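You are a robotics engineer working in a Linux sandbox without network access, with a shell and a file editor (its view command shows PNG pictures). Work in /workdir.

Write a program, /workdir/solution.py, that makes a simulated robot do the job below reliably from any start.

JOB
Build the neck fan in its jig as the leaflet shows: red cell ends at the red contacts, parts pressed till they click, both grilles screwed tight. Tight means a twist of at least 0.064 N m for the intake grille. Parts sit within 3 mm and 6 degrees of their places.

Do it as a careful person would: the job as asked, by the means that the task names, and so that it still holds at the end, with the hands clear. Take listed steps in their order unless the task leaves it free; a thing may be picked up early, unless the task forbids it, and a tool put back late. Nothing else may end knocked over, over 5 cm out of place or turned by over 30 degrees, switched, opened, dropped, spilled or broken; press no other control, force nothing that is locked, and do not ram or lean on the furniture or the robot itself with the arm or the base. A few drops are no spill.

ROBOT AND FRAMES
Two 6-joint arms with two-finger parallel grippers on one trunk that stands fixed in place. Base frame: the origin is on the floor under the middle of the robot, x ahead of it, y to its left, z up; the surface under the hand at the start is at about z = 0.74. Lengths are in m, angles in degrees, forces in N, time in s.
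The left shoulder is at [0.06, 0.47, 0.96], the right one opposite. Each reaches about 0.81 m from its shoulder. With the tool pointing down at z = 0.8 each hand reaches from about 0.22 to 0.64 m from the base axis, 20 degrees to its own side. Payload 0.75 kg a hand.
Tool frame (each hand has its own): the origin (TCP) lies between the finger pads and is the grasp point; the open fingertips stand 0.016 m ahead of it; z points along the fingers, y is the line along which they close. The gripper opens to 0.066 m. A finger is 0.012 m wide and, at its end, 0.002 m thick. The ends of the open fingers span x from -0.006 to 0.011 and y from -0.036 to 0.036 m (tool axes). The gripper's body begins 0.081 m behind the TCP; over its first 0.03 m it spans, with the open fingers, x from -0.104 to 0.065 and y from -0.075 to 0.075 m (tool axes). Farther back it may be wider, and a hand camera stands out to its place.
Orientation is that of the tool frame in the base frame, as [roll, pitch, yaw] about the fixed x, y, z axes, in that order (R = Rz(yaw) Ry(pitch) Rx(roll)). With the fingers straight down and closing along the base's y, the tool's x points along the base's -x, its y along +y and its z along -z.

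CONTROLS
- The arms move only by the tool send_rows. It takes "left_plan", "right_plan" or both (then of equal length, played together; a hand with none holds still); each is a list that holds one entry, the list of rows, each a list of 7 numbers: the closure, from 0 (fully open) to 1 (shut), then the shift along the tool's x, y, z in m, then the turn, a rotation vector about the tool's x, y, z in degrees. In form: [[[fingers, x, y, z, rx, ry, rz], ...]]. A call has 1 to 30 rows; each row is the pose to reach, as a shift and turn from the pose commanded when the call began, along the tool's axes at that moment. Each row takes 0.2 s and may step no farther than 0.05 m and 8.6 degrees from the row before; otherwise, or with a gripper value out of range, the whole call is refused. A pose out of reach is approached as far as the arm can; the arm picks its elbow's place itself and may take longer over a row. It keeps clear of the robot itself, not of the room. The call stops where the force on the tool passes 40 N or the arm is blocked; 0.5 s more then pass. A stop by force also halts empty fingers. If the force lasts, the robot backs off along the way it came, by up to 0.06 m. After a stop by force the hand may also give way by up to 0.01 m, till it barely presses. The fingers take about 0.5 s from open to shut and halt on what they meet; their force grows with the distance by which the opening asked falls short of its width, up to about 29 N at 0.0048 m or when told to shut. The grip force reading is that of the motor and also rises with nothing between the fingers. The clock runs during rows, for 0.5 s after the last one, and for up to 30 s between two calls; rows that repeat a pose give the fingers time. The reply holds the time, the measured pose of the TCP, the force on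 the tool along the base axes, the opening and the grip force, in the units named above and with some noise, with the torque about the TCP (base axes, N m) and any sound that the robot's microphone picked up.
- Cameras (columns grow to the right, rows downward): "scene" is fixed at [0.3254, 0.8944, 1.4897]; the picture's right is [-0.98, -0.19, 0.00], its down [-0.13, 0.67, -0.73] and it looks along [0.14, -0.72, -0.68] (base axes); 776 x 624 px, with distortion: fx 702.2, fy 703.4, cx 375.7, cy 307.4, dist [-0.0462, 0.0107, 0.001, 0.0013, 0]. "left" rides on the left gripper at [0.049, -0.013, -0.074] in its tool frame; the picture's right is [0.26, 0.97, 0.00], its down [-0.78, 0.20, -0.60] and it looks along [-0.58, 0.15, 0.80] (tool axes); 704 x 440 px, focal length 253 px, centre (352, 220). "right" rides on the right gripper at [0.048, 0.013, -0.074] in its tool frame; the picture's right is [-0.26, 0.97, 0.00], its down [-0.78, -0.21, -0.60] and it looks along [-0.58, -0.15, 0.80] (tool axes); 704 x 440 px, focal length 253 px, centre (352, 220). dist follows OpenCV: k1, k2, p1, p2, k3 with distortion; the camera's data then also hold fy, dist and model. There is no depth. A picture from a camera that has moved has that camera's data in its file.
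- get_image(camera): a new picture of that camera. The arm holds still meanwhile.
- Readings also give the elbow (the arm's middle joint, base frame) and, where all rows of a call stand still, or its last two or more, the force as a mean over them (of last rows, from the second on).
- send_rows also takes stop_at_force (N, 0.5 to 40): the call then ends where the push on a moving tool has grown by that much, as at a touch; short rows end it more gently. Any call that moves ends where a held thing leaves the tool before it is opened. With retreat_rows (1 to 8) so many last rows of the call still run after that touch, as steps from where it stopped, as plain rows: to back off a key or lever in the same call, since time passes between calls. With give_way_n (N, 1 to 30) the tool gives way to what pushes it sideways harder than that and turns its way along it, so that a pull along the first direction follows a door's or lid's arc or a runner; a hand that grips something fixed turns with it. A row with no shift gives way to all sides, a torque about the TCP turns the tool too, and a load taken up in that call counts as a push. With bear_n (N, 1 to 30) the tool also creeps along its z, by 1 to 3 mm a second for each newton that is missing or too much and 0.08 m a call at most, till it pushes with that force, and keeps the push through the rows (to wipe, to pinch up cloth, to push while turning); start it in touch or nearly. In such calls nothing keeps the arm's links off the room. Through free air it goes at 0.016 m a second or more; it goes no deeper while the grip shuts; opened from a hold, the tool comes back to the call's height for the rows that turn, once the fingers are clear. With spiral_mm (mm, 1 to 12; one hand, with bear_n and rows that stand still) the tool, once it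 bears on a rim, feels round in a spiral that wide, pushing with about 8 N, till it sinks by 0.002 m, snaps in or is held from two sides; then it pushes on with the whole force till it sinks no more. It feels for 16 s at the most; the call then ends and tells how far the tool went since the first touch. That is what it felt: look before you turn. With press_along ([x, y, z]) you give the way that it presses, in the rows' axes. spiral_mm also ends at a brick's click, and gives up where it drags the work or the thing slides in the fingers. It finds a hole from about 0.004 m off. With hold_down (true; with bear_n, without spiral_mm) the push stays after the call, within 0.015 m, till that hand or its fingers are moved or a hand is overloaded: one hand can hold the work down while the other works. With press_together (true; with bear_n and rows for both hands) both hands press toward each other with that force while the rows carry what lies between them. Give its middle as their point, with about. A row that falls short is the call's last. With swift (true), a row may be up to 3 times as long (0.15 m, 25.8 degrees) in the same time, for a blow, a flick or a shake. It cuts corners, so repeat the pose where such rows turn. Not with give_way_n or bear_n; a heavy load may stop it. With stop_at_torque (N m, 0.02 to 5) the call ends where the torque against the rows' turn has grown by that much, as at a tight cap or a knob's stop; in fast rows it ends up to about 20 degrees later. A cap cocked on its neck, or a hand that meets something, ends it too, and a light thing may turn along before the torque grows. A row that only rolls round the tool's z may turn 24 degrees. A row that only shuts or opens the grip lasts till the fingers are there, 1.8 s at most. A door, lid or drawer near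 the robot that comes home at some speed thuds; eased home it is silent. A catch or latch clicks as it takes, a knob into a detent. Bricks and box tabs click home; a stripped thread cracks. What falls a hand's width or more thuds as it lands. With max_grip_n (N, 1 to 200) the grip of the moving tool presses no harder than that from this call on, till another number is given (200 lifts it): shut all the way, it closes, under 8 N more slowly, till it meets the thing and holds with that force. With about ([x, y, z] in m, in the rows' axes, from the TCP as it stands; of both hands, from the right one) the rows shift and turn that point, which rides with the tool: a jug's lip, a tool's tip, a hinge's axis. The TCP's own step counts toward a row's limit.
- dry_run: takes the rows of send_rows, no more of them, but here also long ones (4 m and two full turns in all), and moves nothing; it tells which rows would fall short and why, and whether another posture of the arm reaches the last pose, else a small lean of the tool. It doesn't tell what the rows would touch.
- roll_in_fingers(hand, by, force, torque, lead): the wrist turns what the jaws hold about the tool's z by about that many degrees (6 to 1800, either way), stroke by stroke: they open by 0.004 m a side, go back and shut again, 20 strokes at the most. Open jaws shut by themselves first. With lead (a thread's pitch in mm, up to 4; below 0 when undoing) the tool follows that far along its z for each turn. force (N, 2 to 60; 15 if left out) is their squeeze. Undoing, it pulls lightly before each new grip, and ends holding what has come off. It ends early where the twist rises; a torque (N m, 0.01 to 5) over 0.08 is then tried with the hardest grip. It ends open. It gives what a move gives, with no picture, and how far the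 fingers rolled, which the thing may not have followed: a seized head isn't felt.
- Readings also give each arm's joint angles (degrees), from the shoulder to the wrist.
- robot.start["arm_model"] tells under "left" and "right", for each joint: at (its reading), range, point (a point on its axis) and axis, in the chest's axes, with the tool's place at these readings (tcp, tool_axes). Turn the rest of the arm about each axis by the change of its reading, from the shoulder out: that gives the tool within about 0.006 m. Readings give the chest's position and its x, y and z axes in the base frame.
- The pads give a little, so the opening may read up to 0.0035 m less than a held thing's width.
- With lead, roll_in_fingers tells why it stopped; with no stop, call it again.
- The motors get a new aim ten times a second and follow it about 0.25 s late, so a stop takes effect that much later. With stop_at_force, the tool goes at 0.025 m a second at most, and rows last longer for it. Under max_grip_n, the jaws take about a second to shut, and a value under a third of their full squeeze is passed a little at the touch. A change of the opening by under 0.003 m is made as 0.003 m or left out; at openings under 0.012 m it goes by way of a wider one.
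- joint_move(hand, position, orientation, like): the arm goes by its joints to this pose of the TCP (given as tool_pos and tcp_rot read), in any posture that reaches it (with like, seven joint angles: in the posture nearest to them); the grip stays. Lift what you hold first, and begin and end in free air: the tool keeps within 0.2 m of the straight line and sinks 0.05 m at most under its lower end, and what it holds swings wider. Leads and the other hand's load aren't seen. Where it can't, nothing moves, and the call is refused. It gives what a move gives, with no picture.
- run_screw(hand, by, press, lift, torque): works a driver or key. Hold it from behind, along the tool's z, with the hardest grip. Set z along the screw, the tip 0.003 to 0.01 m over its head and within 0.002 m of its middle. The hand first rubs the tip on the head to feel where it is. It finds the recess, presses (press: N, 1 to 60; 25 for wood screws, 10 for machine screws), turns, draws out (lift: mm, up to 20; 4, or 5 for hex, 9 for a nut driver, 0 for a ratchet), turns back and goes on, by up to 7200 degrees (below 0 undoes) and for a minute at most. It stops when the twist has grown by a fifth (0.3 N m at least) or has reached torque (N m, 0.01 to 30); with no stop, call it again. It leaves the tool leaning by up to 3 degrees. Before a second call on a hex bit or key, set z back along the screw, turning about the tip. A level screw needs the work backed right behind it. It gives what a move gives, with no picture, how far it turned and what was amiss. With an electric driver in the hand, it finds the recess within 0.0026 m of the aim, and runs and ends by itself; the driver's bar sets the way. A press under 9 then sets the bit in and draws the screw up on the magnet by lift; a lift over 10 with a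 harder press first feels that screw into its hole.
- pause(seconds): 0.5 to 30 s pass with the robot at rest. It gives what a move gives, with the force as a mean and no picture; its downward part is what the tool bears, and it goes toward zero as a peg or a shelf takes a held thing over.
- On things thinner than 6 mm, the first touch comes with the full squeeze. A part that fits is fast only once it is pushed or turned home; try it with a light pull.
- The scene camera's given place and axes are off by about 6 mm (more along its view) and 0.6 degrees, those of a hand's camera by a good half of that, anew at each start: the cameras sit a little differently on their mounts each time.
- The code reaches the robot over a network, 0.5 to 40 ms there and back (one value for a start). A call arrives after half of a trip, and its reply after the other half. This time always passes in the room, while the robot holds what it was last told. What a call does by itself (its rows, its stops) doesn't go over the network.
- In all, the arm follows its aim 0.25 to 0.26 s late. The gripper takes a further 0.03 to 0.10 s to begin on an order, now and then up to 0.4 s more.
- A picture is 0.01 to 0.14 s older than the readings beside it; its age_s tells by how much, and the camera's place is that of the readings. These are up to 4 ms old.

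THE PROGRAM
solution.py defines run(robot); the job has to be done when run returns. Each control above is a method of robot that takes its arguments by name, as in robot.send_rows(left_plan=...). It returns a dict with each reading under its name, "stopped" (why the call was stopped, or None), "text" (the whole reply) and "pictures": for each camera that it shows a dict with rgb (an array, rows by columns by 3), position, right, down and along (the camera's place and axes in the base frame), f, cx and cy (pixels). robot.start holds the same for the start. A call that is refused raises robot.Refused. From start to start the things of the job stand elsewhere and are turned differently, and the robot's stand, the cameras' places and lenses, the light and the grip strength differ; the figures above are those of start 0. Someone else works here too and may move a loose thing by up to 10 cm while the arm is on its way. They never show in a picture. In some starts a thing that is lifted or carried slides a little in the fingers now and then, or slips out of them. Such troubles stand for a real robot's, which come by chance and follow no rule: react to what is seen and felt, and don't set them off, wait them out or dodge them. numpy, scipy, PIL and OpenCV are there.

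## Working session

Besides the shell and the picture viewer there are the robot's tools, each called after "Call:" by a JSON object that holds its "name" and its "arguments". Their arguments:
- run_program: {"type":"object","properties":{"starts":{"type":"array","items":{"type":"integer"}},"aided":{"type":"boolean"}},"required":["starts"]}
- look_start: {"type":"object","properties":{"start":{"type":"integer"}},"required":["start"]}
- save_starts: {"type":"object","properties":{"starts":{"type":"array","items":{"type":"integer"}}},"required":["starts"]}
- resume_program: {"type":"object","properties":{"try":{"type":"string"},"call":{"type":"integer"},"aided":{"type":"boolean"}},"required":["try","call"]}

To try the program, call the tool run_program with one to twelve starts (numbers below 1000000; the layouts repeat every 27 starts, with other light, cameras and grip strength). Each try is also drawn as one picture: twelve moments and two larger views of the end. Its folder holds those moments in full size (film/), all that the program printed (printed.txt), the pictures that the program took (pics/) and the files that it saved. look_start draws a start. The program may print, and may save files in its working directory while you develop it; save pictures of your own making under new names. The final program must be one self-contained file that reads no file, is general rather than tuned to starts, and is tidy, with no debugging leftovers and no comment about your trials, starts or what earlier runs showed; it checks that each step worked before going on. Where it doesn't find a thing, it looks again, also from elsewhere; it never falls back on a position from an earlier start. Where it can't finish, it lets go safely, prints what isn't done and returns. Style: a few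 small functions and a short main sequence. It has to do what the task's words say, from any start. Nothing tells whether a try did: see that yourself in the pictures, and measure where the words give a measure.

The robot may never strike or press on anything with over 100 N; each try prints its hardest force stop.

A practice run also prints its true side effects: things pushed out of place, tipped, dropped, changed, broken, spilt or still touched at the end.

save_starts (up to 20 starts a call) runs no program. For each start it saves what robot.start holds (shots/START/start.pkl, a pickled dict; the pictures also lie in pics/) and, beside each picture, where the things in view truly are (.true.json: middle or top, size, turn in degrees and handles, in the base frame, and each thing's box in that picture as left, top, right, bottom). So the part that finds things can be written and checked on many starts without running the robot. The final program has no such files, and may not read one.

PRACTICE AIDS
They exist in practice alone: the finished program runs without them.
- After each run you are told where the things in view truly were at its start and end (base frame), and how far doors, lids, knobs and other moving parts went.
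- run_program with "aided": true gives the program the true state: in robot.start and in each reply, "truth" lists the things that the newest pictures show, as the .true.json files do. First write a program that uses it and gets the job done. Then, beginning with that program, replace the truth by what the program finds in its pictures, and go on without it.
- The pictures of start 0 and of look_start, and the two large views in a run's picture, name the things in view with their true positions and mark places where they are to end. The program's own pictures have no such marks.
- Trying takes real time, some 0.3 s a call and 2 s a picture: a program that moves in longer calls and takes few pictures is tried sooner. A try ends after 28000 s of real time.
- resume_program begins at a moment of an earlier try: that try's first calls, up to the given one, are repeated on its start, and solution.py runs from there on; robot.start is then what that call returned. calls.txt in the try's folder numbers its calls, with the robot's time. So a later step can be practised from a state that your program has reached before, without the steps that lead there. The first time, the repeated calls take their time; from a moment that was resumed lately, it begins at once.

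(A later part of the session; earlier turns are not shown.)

```bash
cd /workdir; wc -l src/*.py dev/*.py; cat src/a_geo.py src/b_models.py
```

```text
   140 src/a_geo.py
   142 src/b_models.py
   200 src/c_vision.py
   180 src/d_arm.py
   148 src/e_bench.py
   128 src/f_survey.py
   331 src/g_work.py
    92 dev/base.py
    10 dev/build.py
    14 dev/crop.py
     2 dev/ed.py
     1 dev/empty.py
    43 dev/exp_servo.py
    12 dev/exp_survey.py
    26 dev/f1.py
    15 dev/f2.py
    27 dev/f3.py
    17 dev/f4.py
    36 dev/f5.py
   144 dev/geo.py
    64 dev/harness.py
    27 dev/kin.py
    12 dev/l1.py
    13 dev/l2.py
    69 dev/lib.py
    24 dev/m1.py
    13 dev/m2.py
    33 dev/m3.py
    23 dev/m4.py
    32 dev/m5.py
     6 dev/m6.py
    23 dev/m7.py
    13 dev/mont.py
     9 dev/p1.py
    52 dev/parts1.py
    10 dev/plot.py
    48 dev/q1.py
    82 dev/q2.py
     9 dev/q3.py
    26 dev/s1.py
    10 dev/snaps.py
    13 dev/t1.py
    15 dev/t2.py
    13 dev/t3.py
    24 dev/t4.py
    25 dev/t5.py
    30 dev/t6.py
     6 dev/t7.py
    12 dev/t8.py
    13 dev/t9.py
   114 dev/tools.py
     3 dev/v1.py
     7 dev/x1.py
    10 dev/x2.py
    25 dev/x3.py
    24 dev/x4.py
    21 dev/x5.py
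    12 dev/x6.py
    17 dev/x7.py
  2690 total
"""Builds the neck fan in its jig. Lengths are in mm and angles in degrees; z = 0 is the table top.

Parts are found by fitting small 3D models to the edges in the hand cameras' pictures. The jig
serves as the calibration target for both arms, and the fingertips for the cameras' mounts.
"""
import collections
import itertools

import cv2
import numpy as np
from numpy.linalg import inv, norm
from scipy.optimize import least_squares
from scipy.spatial.transform import Rotation


# ---------------------------------------------------------------- poses

def shift(x=0, y=0, z=0):
    T = np.eye(4)
    T[:3, 3] = x, y, z
    return T


def turn(axis, angle):
    """The turn about axis 0, 1 or 2; for an array of angles, an array of poses."""
    angle, i, j = np.radians(angle), (axis + 1) % 3, (axis + 2) % 3
    T = np.tile(np.eye(4), np.shape(angle) + (1, 1))
    T[..., i, i] = T[..., j, j] = np.cos(angle)
    T[..., j, i], T[..., i, j] = np.sin(angle), -np.sin(angle)
    return T


def to_twist(T):
    return np.concatenate([T[..., :3, 3], Rotation.from_matrix(T[..., :3, :3]).as_rotvec(degrees=True)], -1)


def from_twist(v):
    T = shift(*v[:3])
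    T[:3, :3] = Rotation.from_rotvec(v[3:], degrees=True).as_matrix()
    return T


def apply(T, points):
    return np.asarray(points) @ np.swapaxes(T[..., :3, :3], -1, -2) + (T[:3, 3] if T.ndim == 2 else T[..., None, :3, 3])


def unit(v):
    return v / (norm(v, axis=-1, keepdims=True) + 1e-12)


def level(T):
    """The pose on the table below T, with T's heading."""
    return shift(*T[:2, 3]) @ turn(2, np.degrees(np.arctan2(T[1, 0], T[0, 0])))


def lean(T):
    """The angle between a pose's z axis and the vertical."""
    return np.degrees(np.arccos(np.minimum(np.abs(T[..., 2, 2]), 1)))


def apart(A, B):
    return norm(A[:2, 3] - B[:2, 3])


# ---------------------------------------------------------------- shapes

class Shape:
    """Coloured triangles and their edges, each edge with the normals on its two sides."""

    def __init__(self, faces, colours, edges, sides, sharp):
        self.faces, self.colours, self.edges, self.sides, self.sharp = faces, colours, edges, sides, sharp

    def __add__(self, other):
        return Shape(*(np.concatenate(pair) for pair in zip(vars(self).values(), vars(other).values())))

    def __radd__(self, zero):
        return self

    def at(self, T):
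        return Shape(apply(T, self.faces), self.colours, apply(T, self.edges), self.sides @ T[:3, :3].T, self.sharp)

    def only_edges(self, keep):
        return Shape(self.faces, self.colours, self.edges[keep], self.sides[keep], self.sharp[keep])


def loft(rings, colour):
    """The skin over a row of closed rings, with one colour in all or one for each band."""
    A = np.asarray(rings, float)
    B, (m, n) = np.roll(A, -1, 1), A.shape[:2]
    colour = np.broadcast_to(np.reshape(colour, (-1, 1, 3)).astype(float), (m - 1, n, 3))
    normal = unit(np.cross(B[1:] - A[:-1], A[1:] - B[:-1]))
    padded = np.concatenate([-normal[:1], normal, -normal[-1:]])
    faces = np.concatenate([np.stack([A[:-1], B[:-1], B[1:]], 2), np.stack([A[:-1], B[1:], A[1:]], 2)]).reshape(-1, 3, 3)
    edges = np.concatenate([np.stack([A, B], 2), np.stack([A[:-1], A[1:]], 2)]).reshape(-1, 2, 3)
    sides = np.concatenate([np.stack([padded[:-1], padded[1:]], 2),
                            np.stack([np.roll(normal, 1, 1), normal], 2)]).reshape(-1, 2, 3)
    sharp = (sides[:, 0] * sides[:, 1]).sum(1) < 0.75
    sharp[n:(m - 1) * n] |= (colour[1:] != colour[:-1]).any(2).ravel()
    solid = norm(np.cross(faces[:, 1] - faces[:, 0], faces[:, 2] - faces[:, 0]), axis=1) > 1e-6
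    shape = Shape(faces[solid], np.concatenate([colour, colour]).reshape(-1, 3)[solid], edges, sides, sharp)
    return shape.only_edges(norm(edges[:, 1] - edges[:, 0], axis=1) > 1e-6)


def stack(levels, colour):
    """The skin over a row of (outline, height)."""
    return loft([np.c_[outline, np.full(len(outline), z)] for outline, z in levels], colour)


def arc(r, start=0, end=345, n=24, x=0, y=0):
    a = np.radians(np.linspace(start, end, n))
    return np.c_[x + r * np.cos(a), y + r * np.sin(a)]


def oblong(dx, dy, x=0, y=0):
    return np.array([[1, -1], [1, 1], [-1, 1], [-1, -1]]) * [dx / 2, dy / 2] + [x, y]


def lathe(profile, colour, x=0, y=0, n=24):
    return stack([(arc(r, 0, 360 - 360 / n, n, x, y), z) for r, z in profile], colour)


def prism(outline, low, high, colour):
    middle = 0 * outline + outline.mean(0)
    return stack([(middle, low), (outline, low), (outline, high), (middle, high)], colour)


def patch(outline, z, colour):
    """A flat mark that faces up."""
    return stack([(outline, z + 0.05), (0 * outline + outline.mean(0), z + 0.05)], colour)


def from_above(shape, low, high, cell):
    """Heights and colours of a shape seen from above, between two corners; rows run along y."""
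    image = np.zeros((*np.ceil((high - low) / cell).astype(int)[::-1], 4), np.float32) + np.float32([0, *TABLE])
    A, B, C = shape.faces.transpose(1, 0, 2)
    tops, upward = shape.faces[:, :, 2].max(1), unit(np.cross(B - A, C - A))[:, 2]
    corners = np.int32(((shape.faces[:, :, :2] - low) / cell - 0.5) * 16)
    for k in sorted(np.flatnonzero(upward > 0.05), key=tops.__getitem__):
        cv2.fillConvexPoly(image, corners[k], (tops[k], *shape.colours[k] * (0.55 + 0.45 * upward[k])), shift=4)
    return image[..., 0], image[..., 1:]


# ---------------------------------------------------------------- the things, each in its own frame

TABLE, FOAM, PLATE, DARK = (45, 100, 82), (75, 70, 66), (205, 190, 180), (30, 32, 32)
BLUE, RED, BRASS, STEEL = (175, 200, 225), (220, 50, 45), (170, 140, 40), (150, 165, 180)
SHINE, WHITE, COPPER, GREY = (215, 210, 205), (240, 235, 228), (170, 70, 25), (150, 148, 150)
ORANGE, PURPLE, NAVY, GREEN = (250, 160, 60), (150, 90, 200), (45, 80, 165), (15, 80, 25)


def pod(inset):
    return np.r_[arc(31 - inset, 85.2, 274.8, 19), arc(21 - inset, -85.2, 85.2, 13, x=120)]


def curved_bar(ends, low, high, colour, x):
    """A bar round the point x; ends are the angles at which its inner, middle and outer lines end."""
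    lines = np.stack([arc(r, -end, end, 21, x) for r, end in zip((54.1, 66, 78.3), ends)], 1)
    lines = np.r_[lines[:1, [1, 1, 1]], lines, lines[-1:, [1, 1, 1]]]
    return loft([np.r_[np.c_[line, [high] * 3], np.c_[line, [low] * 3][::-1]] for line in lines], colour)


def shell_shape():
    """The shell as it lies in the jig. Its frame, on the table midway between the shafts, is the world's."""
    one = stack([(pod(0), 15.6), (pod(0), 16.9), (pod(2.4), 16.9), (pod(1.2), 19.9), (pod(4.2), 19.9),
                 (pod(4.2), 11.3), (0 * pod(0) + [50, 0], 11.3)], BLUE)
    one += prism(oblong(2.2, 12, 102), 11.3, 24, RED) + prism(oblong(2.2, 12, 33.75), 11.3, 24, STEEL)
    one += lathe([(3.45, 11.3), (3.45, 21), (1.9, 21), (1.9, 36), (1.25, 41.4), (0, 41.4)],
                 [BRASS, BRASS, STEEL, SHINE, SHINE], n=12)
    for side in (1, -1):
        one += sum(prism(oblong(4, 2.6, x, side * 10.9), 11.3, 20.3, BLUE) for x in (43.9, 91.9))
        one += lathe([(3, 11.3), (3, 16.1), (1.3, 16.1), (1.3, 20.5), (0, 20.5)], BLUE, 118.8, side * 8.8, 12)
    band = curved_bar((65.3, 65, 68.6), 15.6, 22.5, BLUE, 119.6)
    band += sum(lathe([(3, 22.5), (3, 28), (0, 28)], BLUE, 170.2, y, 12) for y in (42.5, -42.5))
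    return one.at(shift(y=66)) + one.at(shift(y=-66)) + band


def jig_shape():
    plate, foam = oblong(263.8, 249.1, 83), oblong(245.8, 211.4, 83)
    return stack([(plate, 0), (plate, 8), (foam, 8), (foam, 16), (oblong(223, 189, 83), 11), (oblong(0, 0, 83), 11)],
                 [PLATE, PLATE, FOAM, FOAM, FOAM])


def leaflet_shape():
    """A sheet that leans back from the middle of its foot."""
    rings = [[(z / 2, 210, z), (z / 2 + 1, 210, z), (z / 2 + 1, -210, z), (z / 2, -210, z)][::-1] for z in range(0, 266, 24)]
    return loft(rings, WHITE)


def board_shape(colour):
    holes = sum(patch(arc(1.8, 0, 330, 12, y=y), 0, DARK) for y in (8.85, -8.85))
    return prism(oblong(19.1, 23), 0, 1.5, colour) + holes.at(shift(z=1.5)) + holes.at(turn(1, 180))


def cover_shape(opening):
    middle = 0 * pod(0) + [50, 0]
    body = stack([(middle, 0), (pod(0), 0), (pod(0), 15.5), (pod(0.65), 18.3), (middle, 18.3)], BLUE)
    return body + patch(arc(18.4, 0, 348.75, 32), 18.3, (50, 75, 75)) + patch(opening, 18.3, DARK)


def finger_shape(opening):
    """Both fingers in the tool's frame; only the edges near their tips are exact."""
    tip = [(8.45, 0, 16.4), (8.45, 0.6, 16.4), (-2, 0.6, 16.4), (-2, 0, 16.4)]
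    rings = np.array([[(36, 7, -62), (38, 42, -62), (-15, 42, -62), (-29, 7, -62)],
                      [(23, 4.9, -36), (18.5, 24.7, -36), (-12, 24.7, -36), (-20.2, 4.9, -36)],
                      tip, [np.mean(tip, 0)] * 4]) + [0, opening / 2 + 0.15, 0]
    pair = loft(rings, DARK) + loft(rings[:, ::-1] * [1, -1, 1], DARK)
    return pair.only_edges(pair.edges[:, :, 2].max(1) > 0)


def hand_points(opening):
    """Points in the tool's frame: close together on the fingertips, farther apart on the rest of the hand."""
    tips = [(x, side * (opening / 2 + y), 16.4 - back) for side in (1, -1) for back in range(0, 41, 4)
            for x in np.linspace(-2 - 0.35 * back, 8.5 + 0.28 * back, 3 + back // 8) for y in (0.1 * back, 0.6 + 0.47 * back)]
    blocks = [((-20, 23), (-25 - opening / 2, 25 + opening / 2), -36), ((-29, 38), (-42 - opening / 2, 42 + opening / 2), -62),
              ((-25, 25), (-78, 78), -81), ((40, 68), (-27, 27), -66), ((-106, 72), (-27, 27), -88), ((-60, 60), (-50, 50), -170)]
    body = [(x, y, z) for xs, ys, z in blocks for x in np.linspace(*xs, 4) for y in np.linspace(*ys, 5)]
    return np.array(tips), np.array(body)


def hold(x, y, z, yaw, tilt):
    """The tool's pose in a part's frame, with the fingertips at x, y, z: their middle, or their lower end if tilted."""
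    return shift(x, y, z + abs(tilt) / 60) @ turn(2, yaw) @ turn(1, -tilt) @ DOWN @ inv(TIP @ shift(np.clip(tilt / 8, -4, 4)))


class Kind:
    """A sort of part: its shape, the angle after which it is alike again (0 if round) and where it can be pinched.

    Each pinch is (x, y, z, yaw, width). Rests are its poses on the table, spins the turns that make no difference.
    """

    def __init__(self, shape, period, pinches, rests=(np.eye(4),), spins=None, skews=(), frame=np.eye(4)):
        self.shape, self.period, self.rests, self.skews = shape, period, rests, np.array(skews)
        self.spins = turn(2, np.arange(0, 360, period or 15)) if spins is None else spins
        self.holds = [(inv(frame) @ hold(*place, tilt), width) for *place, width in pinches for tilt in TILTS]
        self.radius = norm(shape.faces[..., :2], axis=-1).max()


DOWN, TIP, TILTS = turn(1, 180), shift(3.2, 0, 16.4), (*range(-40, 41, 8), 44, 48, 52)
SHELL, JIG, LEAFLET = shell_shape(), jig_shape(), leaflet_shape()
MOTOR = lathe([(0, 0), (11.15, 0), (11.15, 9.5), (9.7, 9.5), (9.7, 9), (5.5, 9), (5.5, 9.5), (4, 9.5), (4, 0.1), (0, 0.1)],
              [DARK, (60, 70, 65), SHINE, COPPER, COPPER, COPPER, SHINE, DARK, DARK])
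IMPELLER = lathe([(0, 0), (22, 0), (22.1, 18.6), (19.6, 18.6), (19.6, 11.5), (2, 11.5), (0, 11.5)], [WHITE] * 5 + [DARK], n=32)
CELL = lathe([(0, -32.3), (9.1, -32.3), (9.1, 21.5), (9.1, 32.3), (4, 32.3), (0, 32.3)], [STEEL, PURPLE, RED, RED, STEEL])
SWITCH = board_shape([GREEN, (70, 140, 75), (95, 155, 100)]) + prism(oblong(12, 12), 1.5, 11.5, (45, 42, 42)) + lathe([(2.05, 11.5), (2.05, 25.6), (0, 25.6)], WHITE, n=12)
SOCKET = board_shape(NAVY) + prism(oblong(9.2, 11.3), 1.5, 15.9, [SHINE, (60, 80, 115), SHINE]) + patch(oblong(2.6, 8), 15.9, (80, 80, 80))
GRILLE = lathe([(0, 0), (23.6, 0), (23.6, 9.6), (19.1, 9.6), (5.5, 9.6), (0, 9.6)], [GREY] * 3 + [(70, 75, 75), GREY], n=32)
COVER_PINCHES = [(x, 0, 6, yaw, 62.2 - x / 6) for x in (35, 55, 80) for yaw in (0, 180)]
TOPPLED = shift(z=6) @ turn(1, -108) @ shift(z=-13)
KINDS = {
    'motor': Kind(MOTOR, 0, [(0, 0, 4.5, 0, 22.3)]),
    'impeller': Kind(IMPELLER, 0, [(0, 0, 11, 0, 44.2)]),
    'cell': Kind(CELL.at(turn(1, 90)), 360, [(0, 0, -4, yaw, 18.2) for yaw in (0, 180)], [shift(z=14.5), shift(z=9.1)], turn(0, np.arange(-24, 25, 12))),
    'switch board': Kind(SWITCH, 180, [(0, 0, 4.5, 0, 12), (0, 0, 4.5, 90, 12)] + [(0, 0, 13.5, yaw, 4.1) for yaw in (30, 45, 60, 120, 135, 150)],
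                         [TOPPLED, np.eye(4)]),
    'charge board': Kind(SOCKET, 180, [(0, 0, 7, 0, 11.3), (0, 0, 7, 90, 9.2)]),
    'socket cover': Kind(cover_shape(oblong(5, 10.6, 119.4)), 360, COVER_PINCHES),
    'button cover': Kind(cover_shape(arc(3.9, x=119.4)), 360, COVER_PINCHES),
    'grille': Kind(GRILLE, 0, [(-1.5, 0, 4, 0, 47.2)]),
    'pad': Kind(curved_bar((69.3, 69, 72.5), 0, 13.5, GREY, -66), 360,
                [(*arc(66, a, a, 1, -66)[0], 4, a + yaw, 24.2) for a in range(-48, 49, 16) for yaw in (90, -90)], skews=(-24, -12, 12, 24)),
    'button': Kind(lathe([(0, 0), (7.1, 0), (7.1, 8.8), (6.3, 9.6), (0, 9.6)], ORANGE), 0, [(0, 0, 3, 0, 14.2)]),
}

# A toppled switch board is pinched by its plate. It is carried as it lies, or let go leaning, so that it settles upright.
LYING, RIGHTING = (Kind(SWITCH, 360, [(11.5, 0, 6.5, yaw, 23) for yaw in (0, 180)], [rest], frame=TOPPLED)
                   for rest in (TOPPLED, shift(z=5.5) @ turn(1, -30)))

# How each part goes in: the heights above its place at which it meets something, the height at which it
# can come to rest before it is pressed or turned, and where fingertips can press it (x, z, opening).
Fitting = collections.namedtuple('Fitting', 'gates give top')
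FITTINGS = {'motor': Fitting((30, 10), 4, (0, 9.5, 13)), 'impeller': Fitting((20,), 4, (0, 11.5, 12)),
            'cell': Fitting((12,), 6.5, (0, 9.1, 0)), 'switch board': Fitting((5,), 3.5, (0, 11.5, 7.5)),
            'charge board': Fitting((5,), 3.5, (0, 15.9, 4)), 'socket cover': Fitting((14,), 4, (55, 18.3, 0)),
            'button cover': Fitting((12,), 4, (55, 18.3, 0)), 'grille': Fitting((7,), 4.5, None),
            'pad': Fitting((6,), 3, None), 'button': Fitting((6,), 3.5, (0, 9.6, 0))}

# The leaflet's steps: each part with its place in the shell.
STEPS = [('motor', 0, 66, 11.3), ('motor', 0, -66, 11.3), ('impeller', 0, 66, 12.8), ('impeller', 0, -66, 12.8),
         ('cell', 67.9, 66, 20.7), ('cell', 67.9, -66, 20.7),
         ('switch board', 118.8, -66, 16.1), ('charge board', 118.8, 66, 16.1),
         ('socket cover', 0, 66, 17.3), ('button cover', 0, -66, 17.3), ('grille', 0, 66, 35.7), ('grille', 0, -66, 35.7),
         ('pad', 185.6, 0, 22.5), ('button', 118.8, -66, 37)]
```

```bash
cd /workdir; cat src/c_vision.py
```

```text
# ---------------------------------------------------------------- fitting shapes to pictures

class View:
    """A picture, evened out in brightness, with the camera's pose as the arm's model gives it."""

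    def __init__(self, picture, pose, hand):
        rgb = picture['rgb'].astype(np.float32)
        green = rgb[..., 1][rgb[..., 1] > 1.25 * rgb[..., 0] + 5]
        self.rgb = rgb * (np.clip(TABLE[1] / np.median(green), 0.7, 1.5) if green.size > 5000 else 1)
        self.f, self.centre = picture['f'], np.array([picture['cx'], picture['cy']]) - 0.5
        self.size, self.pose, self.hand = np.array(rgb.shape[1::-1]), pose, hand

    def project(self, points):
        return points[..., :2] / points[..., 2:] * self.f + self.centre

    def rays(self, uv):
        return np.concatenate([(uv - self.centre) / self.f, np.ones_like(uv[..., :1])], -1)

    def colours(self, uv):
        return cv2.remap(self.rgb, uv.astype(np.float32), None, cv2.INTER_LINEAR, borderMode=cv2.BORDER_REPLICATE)


def cast(view, scene, uv):
    """Depth and shaded colour that the scene (in the camera's frame) gives at these pixels."""
    A, B, C = scene.faces.transpose(1, 0, 2)
    volume, corners = (A * np.cross(B, C)).sum(1), view.project(scene.faces)
    aside = (corners.max(1) < uv.min(0)).any(1) | (corners.min(1) > uv.max(0)).any(1)
    ahead = scene.faces[:, :, 2] > 0
    front = np.flatnonzero((volume < 0) & ahead.any(1) & ~(aside & ahead.all(1)))
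    A, B, C, volume = A[front], B[front], C[front], volume[front]
    walls = [np.cross(P, Q).T.astype(np.float32) for P, Q in ((A, B), (B, C), (C, A))]
    shade = 0.55 + 0.45 * np.clip(unit(np.cross(B - A, C - A)) @ view.pose[2, :3], -0.3, 1)
    paint = np.r_[scene.colours[front] * shade[:, None], [TABLE]]
    rays, depth, face = view.rays(uv).astype(np.float32), np.full(len(uv), 2000.), np.full(len(uv), -1)
    for k in range(0, len(uv), 512):
        a, b, c = (rays[k:k + 512] @ wall for wall in walls)
        i, j = np.nonzero(np.maximum(np.maximum(a, b), c) <= 0)
        t = volume[j] / (a[i, j] + b[i, j] + c[i, j] - 1e-12)
        order = np.argsort(-t)
        depth[k + i[order]], face[k + i[order]] = t[order], j[order]
    return depth, paint[face]


def visible_edges(view, shape, T, others, count):
    """Points on the edges that the shape shows at T: own coordinates, pixels, normals, contrasts."""
    seen = shape.at(T)
    facing = (seen.sides * seen.edges[:, :1]).sum(2) < 0
    live = np.flatnonzero(np.where(seen.sharp, facing.any(1), facing[:, 0] != facing[:, 1]))
    a, b = shape.edges[live, 0], shape.edges[live, 1]
    length = norm(b - a, axis=1) * view.f / np.maximum(norm(seen.edges[live].mean(1), axis=1), 30)
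    total = np.cumsum(length)
    marks = np.arange(0, total[-1], max(1.0, total[-1] / count))
    k = np.searchsorted(total, marks)
    own = a[k] + (b - a)[k] * ((total[k] - marks) / length[k])[:, None]
    points = apply(T, own)
    uv = view.project(points)
    normal = unit((view.project(apply(T, own + 0.01 * unit(b - a)[k])) - uv)[:, ::-1] * [1, -1])
    ok = (points[:, 2] > 15) & (uv > 3).all(1) & (uv < view.size - 4).all(1)
    own, z, uv, normal = own[ok], points[ok, 2], uv[ok], normal[ok]
    if not ok.any():
        return own, uv, normal, own
    depth, paint = cast(view, seen + others if others else seen, np.r_[uv, uv + normal, uv - normal])
    depth, (_, outer, inner) = depth.reshape(3, -1), paint.reshape(3, -1, 3)
    ok = (depth[0] > z - 0.4) & (depth[1:].min(0) > z - 6) & (norm(outer - inner, axis=1) > 25)
    return own[ok], uv[ok], normal[ok], (outer - inner)[ok]


def colour_steps(view, uv, normal, contrast, reach):
    """Places and strengths of the steps along the normals whose colours change the expected way."""
    s = np.arange(-reach - 1, reach + 1.1, 0.5)
    grid, side = uv[:, None] + s[:, None] * normal[:, None], normal[:, None, ::-1] * [1, -1]
    line = sum(view.colours(grid + k * side) for k in (-1, 0, 1)) / 3
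    slope = line[:, 3:] - line[:, :-3]
    along = (slope * unit(contrast)[:, None]).sum(2)
    power = along - 0.5 * np.sqrt(np.maximum((slope ** 2).sum(2) - along ** 2, 0))
    a, b, c = power[:, :-2], power[:, 1:-1], power[:, 2:]
    peak = (b >= a) & (b > c) & (b > 5)
    strength = np.where(peak, b, 0)
    where = s[2:-3] + 0.25 + np.where(peak, 0.25 * (c - a) / (2 * b - a - c + 1e-6), 0)
    return where, strength / (strength.max(1, keepdims=True) + 20)


def nearest_step(where, strength, at, sigma):
    weight = strength ** 2 * np.exp(-0.5 * ((where - at[:, None]) / sigma) ** 2)
    total = weight.sum(1) + 1e-9
    return (weight * where).sum(1) / total - at, total / (total + 0.06)


def fit(view, shape, frame, spread, others=None, reaches=(8, 3), count=400, start=np.eye(4)):
    """Moves the shape from the given frame (world) until its edges meet those of the picture.

    spread holds the doubt in each of the frame's six freedoms; a seventh unknown is how far bright
    areas bleed into dark ones. Returns the new frame, the share of edges met and the covariance.
    """
    origin, move, bleed = inv(view.pose) @ frame, start, 0
    others = sum(S for S in (view.hand, others and others.at(inv(view.pose))) if S)
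    info = prior = np.diag(1 / np.square([*spread, 0.3]))
    for reach in reaches:
        own, uv, normal, contrast = visible_edges(view, shape, origin @ move, others, count)
        if len(own) < 12:
            return frame @ move, 0, inv(prior)[:6, :6]
        where, strength = colour_steps(view, uv, normal, contrast, reach)
        trust, darkward = np.minimum(norm(contrast, axis=1) / 120, 1), np.clip(contrast.sum(1) / -250, -1, 1)
        for sigma in np.geomspace(reach / 2, max(reach / 8, 0.6), 8):
            T = origin @ move
            points = apply(T, own)
            at = ((view.project(points) - uv) * normal).sum(1) + bleed * darkward
            miss, met = nearest_step(where, strength, at, sigma)
            pull = np.c_[normal, -(normal * points[:, :2]).sum(1) / points[:, 2]] * view.f / points[:, 2:] @ T[:3, :3]
            J = np.c_[pull, np.radians(np.cross(own, pull)), darkward]
            W = J.T * met * trust / sigma ** 2 * min(0.5, 100 / len(own))
            info = W @ J + prior
            step = np.linalg.solve(info, W @ miss - prior @ [*to_twist(move), bleed])
            move, bleed = move @ from_twist(step[:6]), bleed + step[6]
    return frame @ move, (met * trust).sum() / trust.sum(), inv(info)[:6, :6]


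def covered(view, shape):
    """The pixels that the fingers and the given shape (world) cover, with a margin."""
    u, v = np.meshgrid(*(np.arange(1.5, n, 4) for n in view.size))
    scene = view.hand + shape.at(inv(view.pose)) if shape else view.hand
    mask = cast(view, scene, np.c_[u.ravel(), v.ravel()])[0].reshape(u.shape) < 2000
    return cv2.resize(cv2.dilate(np.uint8(mask), np.ones((3, 3))), view.size, interpolation=cv2.INTER_NEAREST) > 0


def search(view, shape, span, hidden, centre, radius):
    """(score, pose) wherever the flattened picture is like the shape from above, turned within the span of angles."""
    points = shape.faces.reshape(-1, 3)
    low, high, height = points.min(0)[:2] - 5, points.max(0)[:2] + 5, min(0.8 * points[:, 2].max(), 16)
    cell = np.clip(max(high - low) / 60, 1.25, 4)
    count = np.ceil((high - low) / cell).astype(int)
    template = cv2.resize(from_above(shape, low, low + count * cell, cell / 3)[1].copy(), count, interpolation=cv2.INTER_AREA)
    image = np.where(hidden[..., None], np.float32(TABLE), view.rgb)
    half = int((radius + max(high - low) / 2) / cell)
    grain = np.float32(np.indices((2 * half, 2 * half, 3)).sum(0) % 2 * 16 - 8)
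    K = np.array([[view.f, 0, view.centre[0]], [0, view.f, view.centre[1]], [0, 0, 1]])
    found = []
    for yaw in np.arange(0, max(span, 1), np.clip(1100 / max(high - low), 6, 20)):
        plane = shift(*centre) @ turn(2, yaw - span / 2) @ shift(-half * cell, -half * cell)
        H = K @ (inv(view.pose) @ plane @ shift(z=height))[:3, [0, 1, 3]] * [cell, cell, 1]
        flat = cv2.warpPerspective(image, H, (2 * half, 2 * half), flags=cv2.INTER_LINEAR | cv2.WARP_INVERSE_MAP, borderValue=TABLE)
        score = cv2.matchTemplate(flat + grain, template, cv2.TM_CCOEFF_NORMED)
        for j, i in np.argwhere((score > 0.4) & (score >= cv2.dilate(score, np.ones((15, 15))))):
            found.append((score[j, i], plane @ shift(*((np.array([i, j]) - 0.5) * cell - low))))
    best = []
    for score, pose in sorted(found, key=lambda item: -item[0]):
        if len(best) < 4 and all(apart(pose, other) > 20 for _, other in best):
            best.append((score, pose))
    return best


def likeness(view, shape, others=None):
    """How well the picture's colours agree with a shape (world): 1 if alike, 0 if it shows only the ground."""
    seen = shape.at(inv(view.pose))
    corners = view.project(seen.faces.reshape(-1, 3))
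    low, high = np.clip(corners.min(0) - 4, 0, view.size - 1), np.clip(corners.max(0) + 4, 0, view.size - 1)
    uv = np.dstack(np.meshgrid(*np.linspace(low, high, 40).T)).reshape(-1, 2)
    (depth, paint), colours = cast(view, seen, uv), view.colours(uv[None])[0]
    behind, ground = cast(view, view.hand + others.at(inv(view.pose)) if others else view.hand, uv)
    on, off = depth < behind, (depth >= 2000) & (behind >= 2000)
    bias = np.median(colours[off], 0) - TABLE if off.sum() > 50 else 0
    found, wanted = (colours - ground - bias * (behind >= 2000)[:, None])[on], (paint - ground)[on]
    return 2 * (found * wanted).sum() / ((found ** 2).sum() + (wanted ** 2).sum() + 1)


def slot_share(view, pose):
    """About 0.85 if the opening at a cover's narrow end is a slot across it, about 0.5 if it is round."""
    grid = np.dstack(np.meshgrid(*[np.arange(-9, 9.1, 0.5)] * 2, [18.3])).reshape(37, 37, 3)
    light = view.colours(view.project(apply(inv(view.pose) @ pose @ shift(119.4), grid))).sum(2)
    moments = cv2.moments(np.maximum(light.min() + 0.55 * (np.median(light) - light.min()) - light, 0))
    return moments['mu02'] / (moments['mu02'] + moments['mu20'] + 1e-9)


def detect(view, name, hidden, centre, radius):
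    """(score, name, pose) for whatever looks like such a part on the table."""
    kind, found = KINDS[name], []
    for rest in kind.rests:
        shape = kind.shape.at(rest)
        for score, place in search(view, shape, 360 if lean(rest) > 45 else kind.period, hidden, centre, radius):
            place, quality, _ = fit(view, shape, place, [5, 5, 1, 0.5, 0.5, 8 if kind.period else 0.1], JIG, (5, 3), 150)
            if 'cover' in name and (slot_share(view, place) > 0.66) != (name == 'socket cover'):
                quality /= 2
            found.append((score * quality * likeness(view, shape.at(place), JIG), name, place @ rest))
    return found


def mosaic(views):
    """The table as one picture from far above, put together from the views; black where none shows it."""
    top = View({'rgb': np.zeros((350, 275, 3)), 'f': 2500, 'cx': 125, 'cy': 175}, shift(z=1e4) @ turn(0, 180), None)
    ground, layers = apply(top.pose, 1e4 * top.rays(np.dstack(np.meshgrid(*map(np.arange, top.size))))), []
    for view in views:
        points = apply(inv(view.pose), ground)
        uv = view.project(points).astype(np.float32)
        hidden = cv2.remap(np.uint8(covered(view, None)), uv, None, cv2.INTER_NEAREST, borderValue=1)
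        hidden |= (points[..., 2] < 50) | (norm(points, axis=2) > 700)
        layers.append(np.ma.masked_array(view.colours(uv), np.dstack([hidden] * 3)))
    top.rgb = np.ma.median(np.ma.stack(layers), 0).filled(0).astype(np.float32)
    return top
```

```bash
cd /workdir; cat src/d_arm.py
```

```text
# ---------------------------------------------------------------- the arms

SIGN = {'left': -1, 'right': 1}
MOUNT = {'left': shift(48.5, -13, -74) @ turn(2, 75.17) @ turn(0, -36.63),
         'right': shift(48.5, 13, -74) @ turn(2, 104.83) @ turn(0, -36.63)}
TABLE_Z = 740
STIFFNESS = np.array([300, 300, 300, 50, 50, 10])  # N m per radian
PARKED = np.array([15, -10, 115, 0, 75, 15])
LOWEST, HIGHEST = np.array([-170, -100, 20, -170, 14, -168]), np.array([170, 69, 170, 170, 122, 168])


class Trouble(Exception):
    """A step that did not work."""


def forward(side, q):
    """The tool's pose for six joint angles."""
    s = SIGN[side]
    arm = shift(60, -470 * s, 220) @ turn(2, s * q[0]) @ turn(1, q[1]) @ shift(60, 0, 300) @ turn(1, q[2] - 90)
    return arm @ shift(300) @ turn(0, s * q[3]) @ turn(1, q[4]) @ turn(0, s * q[5]) @ shift(199.7) @ turn(1, 90)


def inverse(side, T):
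    """The joint angles for a pose or an array of poses; beyond its reach the elbow's angle is 11."""
    s, upper = SIGN[side], np.hypot(60, 300)
    x, y, z = np.moveaxis(T[..., :3, 3] - 199.7 * T[..., :3, 2] - [60, -470 * s, 220], -1, 0)
    bend = np.arccos(np.clip((x * x + y * y + z * z - upper ** 2 - 300 ** 2) / (600 * upper), -1, 1))
    swing, crank = np.degrees(np.arctan2(y, x)), np.degrees(np.arctan(0.2))
    lift = np.degrees(np.arctan2(np.hypot(x, y), z) - np.arctan2(300 * np.sin(bend), upper + 300 * np.cos(bend))) - crank
    elbow = np.degrees(bend) + crank
    W = turn(1, 90 - lift - elbow) @ turn(2, -swing) @ T @ turn(1, -90)
    wrist = np.degrees([s * np.arctan2(W[..., 1, 0], -W[..., 2, 0]), np.arccos(np.clip(W[..., 0, 0], -1, 1)),
                        s * np.arctan2(W[..., 0, 1], W[..., 0, 2])])
    return np.stack([s * swing, lift, elbow, *wrist], -1)


class Arm:
    """One arm. Its poses are true ones in the world: the readings, corrected by what its camera saw."""

    DOUBT = np.array([1, 1.5, 1.5, 2.5, 2.5, 2.5, 30, 30, 2, 0.2, 0.2, 5, 0.5, 0.5, 0.5, 0.2, 0.2, 0.2])

    def __init__(self, robot, side):
        self.robot, self.side, self.closure, self.drags, self.clicked = robot, side, 0.0, [], False
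        self.load = self.width = self.grip = self.pinched = None
        self.mount, self.stand, self.errors, self.sightings = MOUNT[side], shift(-420, -60), np.zeros(18), []
        self.read(robot.start)

    def read(self, reply):
        T = shift(*np.multiply(reply[self.side + '_tool_pos'], 1000) - [0, 0, TABLE_Z])
        T[:3, :3] = Rotation.from_euler('xyz', reply[self.side + '_tcp_rot'], degrees=True).as_matrix()
        self.q, self.opening = inverse(self.side, T), 1000 * reply[self.side + '_gripper_width']
        self.force, self.moment, self.reply = np.array(reply[self.side + '_force']), np.array(reply[self.side + '_moment']), reply
        self.clicked |= 'snap' in reply['text']
        if self.load and self.opening < max(self.width - 4, self.width / 2):
            self.load.pose, self.load.lost, self.load = level(self.tool @ inv(self.grip)), True, None
            raise Trouble('it slipped out of the fingers')

    def take(self, part, pose):
        """Notes that the fingers have closed on a part at this pose."""
        self.load, self.width = part, self.opening
        self.grip = self.pinched = inv(pose) @ self.tool

    @property
    def pressure(self):
        """The upward force, beyond what the joints' friction showed while the tool was sinking freely."""
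        return self.force[2] - np.median(self.drags[-5:] or [3])

    def model(self, q, errors):
        """The errors are six joint offsets, a twist of the arm's stand and a twist of its hand."""
        return from_twist(errors[6:12]) @ self.stand @ forward(self.side, (q + errors[:6]).T) @ from_twist(errors[12:])

    @property
    def tool(self):
        return self.model(self.q, self.errors)

    def joints(self, T):
        before, after = from_twist(self.errors[6:12]) @ self.stand, from_twist(self.errors[12:])
        return inverse(self.side, inv(before) @ T @ inv(after)) - self.errors[:6]

    def reaches(self, T):
        q = self.joints(T)
        return ((q > LOWEST) & (q < HIGHEST)).all(-1)

    def learn(self, q, camera, covariance):
        """Adds a measured camera pose and fits the arm's errors to all of them."""
        floor = np.diag(np.square([0.5, 0.5, 0.5, 0.15, 0.15, 0.15]))
        self.sightings.append((q, camera, np.linalg.cholesky(inv(4 * covariance + floor)).T))
        qs, cameras, weights = map(np.array, zip(*self.sightings))

        def misses(errors):
            miss = to_twist(cameras @ inv(self.model(qs, errors) @ self.mount))
            return np.r_[(weights @ miss[..., None]).ravel(), errors / self.DOUBT]
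        self.errors = least_squares(misses, self.errors, loss='soft_l1', f_scale=2, xtol=1e-4, ftol=1e-4).x

    def view(self, picture, q, opening):
        return View(picture, self.model(q, self.errors) @ self.mount, finger_shape(opening).at(inv(self.mount)))

    def photograph(self):
        reply = self.robot.get_image(camera=self.side)
        return reply['pictures'][self.side], self.q, self.opening

    def find_mount(self):
        """Measures where the camera sits from where it sees the fingertips."""
        upright = turn(0, 180)
        view = View(self.photograph()[0], upright @ MOUNT[self.side], None)
        tool, quality, _ = fit(view, finger_shape(self.opening), upright, [3, 3, 3, 0.2, 0.2, 0.2], reaches=(30, 10, 4, 3))
        self.mount = inv(tool) @ view.pose
        return quality > 0.75

    def aim(self, target, distance, yaw, tilt):
        """The tool pose from which the target shows in the clear upper part of the picture."""
        T = turn(2, yaw) @ turn(1, -tilt) @ DOWN
        return shift(*(target - apply(T @ self.mount, distance * unit(np.array([0, -0.4, 1]))))) @ T

    def rows(self, moves, **options):
        plan = [[self.closure, *(np.divide(move, [1000, 1000, 1000, 1, 1, 1])).tolist()] for move in moves]
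        height = self.tool[2, 3]
        self.read(self.robot.send_rows(**{self.side + '_plan': [plan]}, **options))
        if self.tool[2, 3] < height - 1.5 and self.pressure < 6:
            self.drags.append(self.force[2])

    def open_to(self, opening, **options):
        self.closure = float(np.clip(1 - opening / 66, 0, 1))
        self.rows(np.zeros((3, 6)), **options)

    def swing(self, q):
        """Goes to these joint angles, through free air."""
        goal, self.drags = forward(self.side, q), []
        try:
            self.read(self.robot.joint_move(hand=self.side, position=((goal[:3, 3] + [0, 0, TABLE_Z]) / 1000).tolist(),
                                            orientation=Rotation.from_matrix(goal[:3, :3]).as_euler('xyz', degrees=True).tolist(),
                                            like=np.insert(q, 2, 0).tolist()))
        except self.robot.Refused as refusal:
            log('REFUSED', self.q, q, str(refusal)[:200])
            self.follow(np.linspace(self.q, q, 31)[1:])

    def follow(self, path, **options):
        """Moves through these joint angles."""
        self.rows(to_twist(inv(forward(self.side, self.q)) @ forward(self.side, path.T)), **options)

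    def change(self, angles, count=2):
        """Adds these joint angles to the commanded ones."""
        move = to_twist(inv(forward(self.side, self.q)) @ forward(self.side, self.q + angles))
        self.rows(np.linspace(0, move, count + 1)[1:])

    def step(self, T):
        """Makes good the way from where the tool is to T."""
        self.change(self.joints(T) - self.q, min(int(norm((T - self.tool)[:3, 3]) / 4 + norm(self.joints(T) - self.q)) + 2, 30))

    def creep(self, T, drop):
        """Sinks a little and steers the fingertips over T. The big joints stick, so only the wrist steers."""
        steering = np.eye(6)[[1, 3, 4, 5]]
        poses = np.r_[self.model(self.q + steering, self.errors), [T]] @ TIP
        here = self.tool @ TIP
        *effects, miss = np.c_[poses[:, :3, 3] - here[:3, 3], to_twist(poses @ inv(here))[:, 5]]
        self.change(np.linalg.solve(np.transpose(effects), [*0.7 * miss[:2], -drop, 0.5 * miss[3]]) @ steering)

    def wind(self, axis, angle, **options):
        """Turns the hand clockwise round an upright axis."""
        poses = shift(*axis) @ turn(2, np.linspace(0, -angle, int(angle / 8.2) + 2)[1:]) @ shift(*-axis) @ self.tool
        self.follow(self.joints(poses), **options)

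    def miss(self, T):
        """Where the fingertips are, counted from where they would be at T."""
        return ((self.tool - T) @ TIP)[:3, 3]

    def push(self, force):
        """Adds this much downward force at the fingertips, by asking of each joint what that force would bend it."""
        levers = ((self.model(self.q + np.eye(6), self.errors) - self.tool) @ TIP)[:, 2, 3] * np.degrees(0.001)
        self.change(np.degrees(-force * levers / STIFFNESS), 2 + int(abs(force) / 4))

    def ease(self):
        if self.pressure > 3:
            self.push(1 - self.pressure)

    def bear(self, force, rows=8, **options):
        """Presses straight down."""
        self.rows(np.zeros((rows, 6)), bear_n=force, press_along=(-self.tool[2, :3]).tolist(), **options)
```

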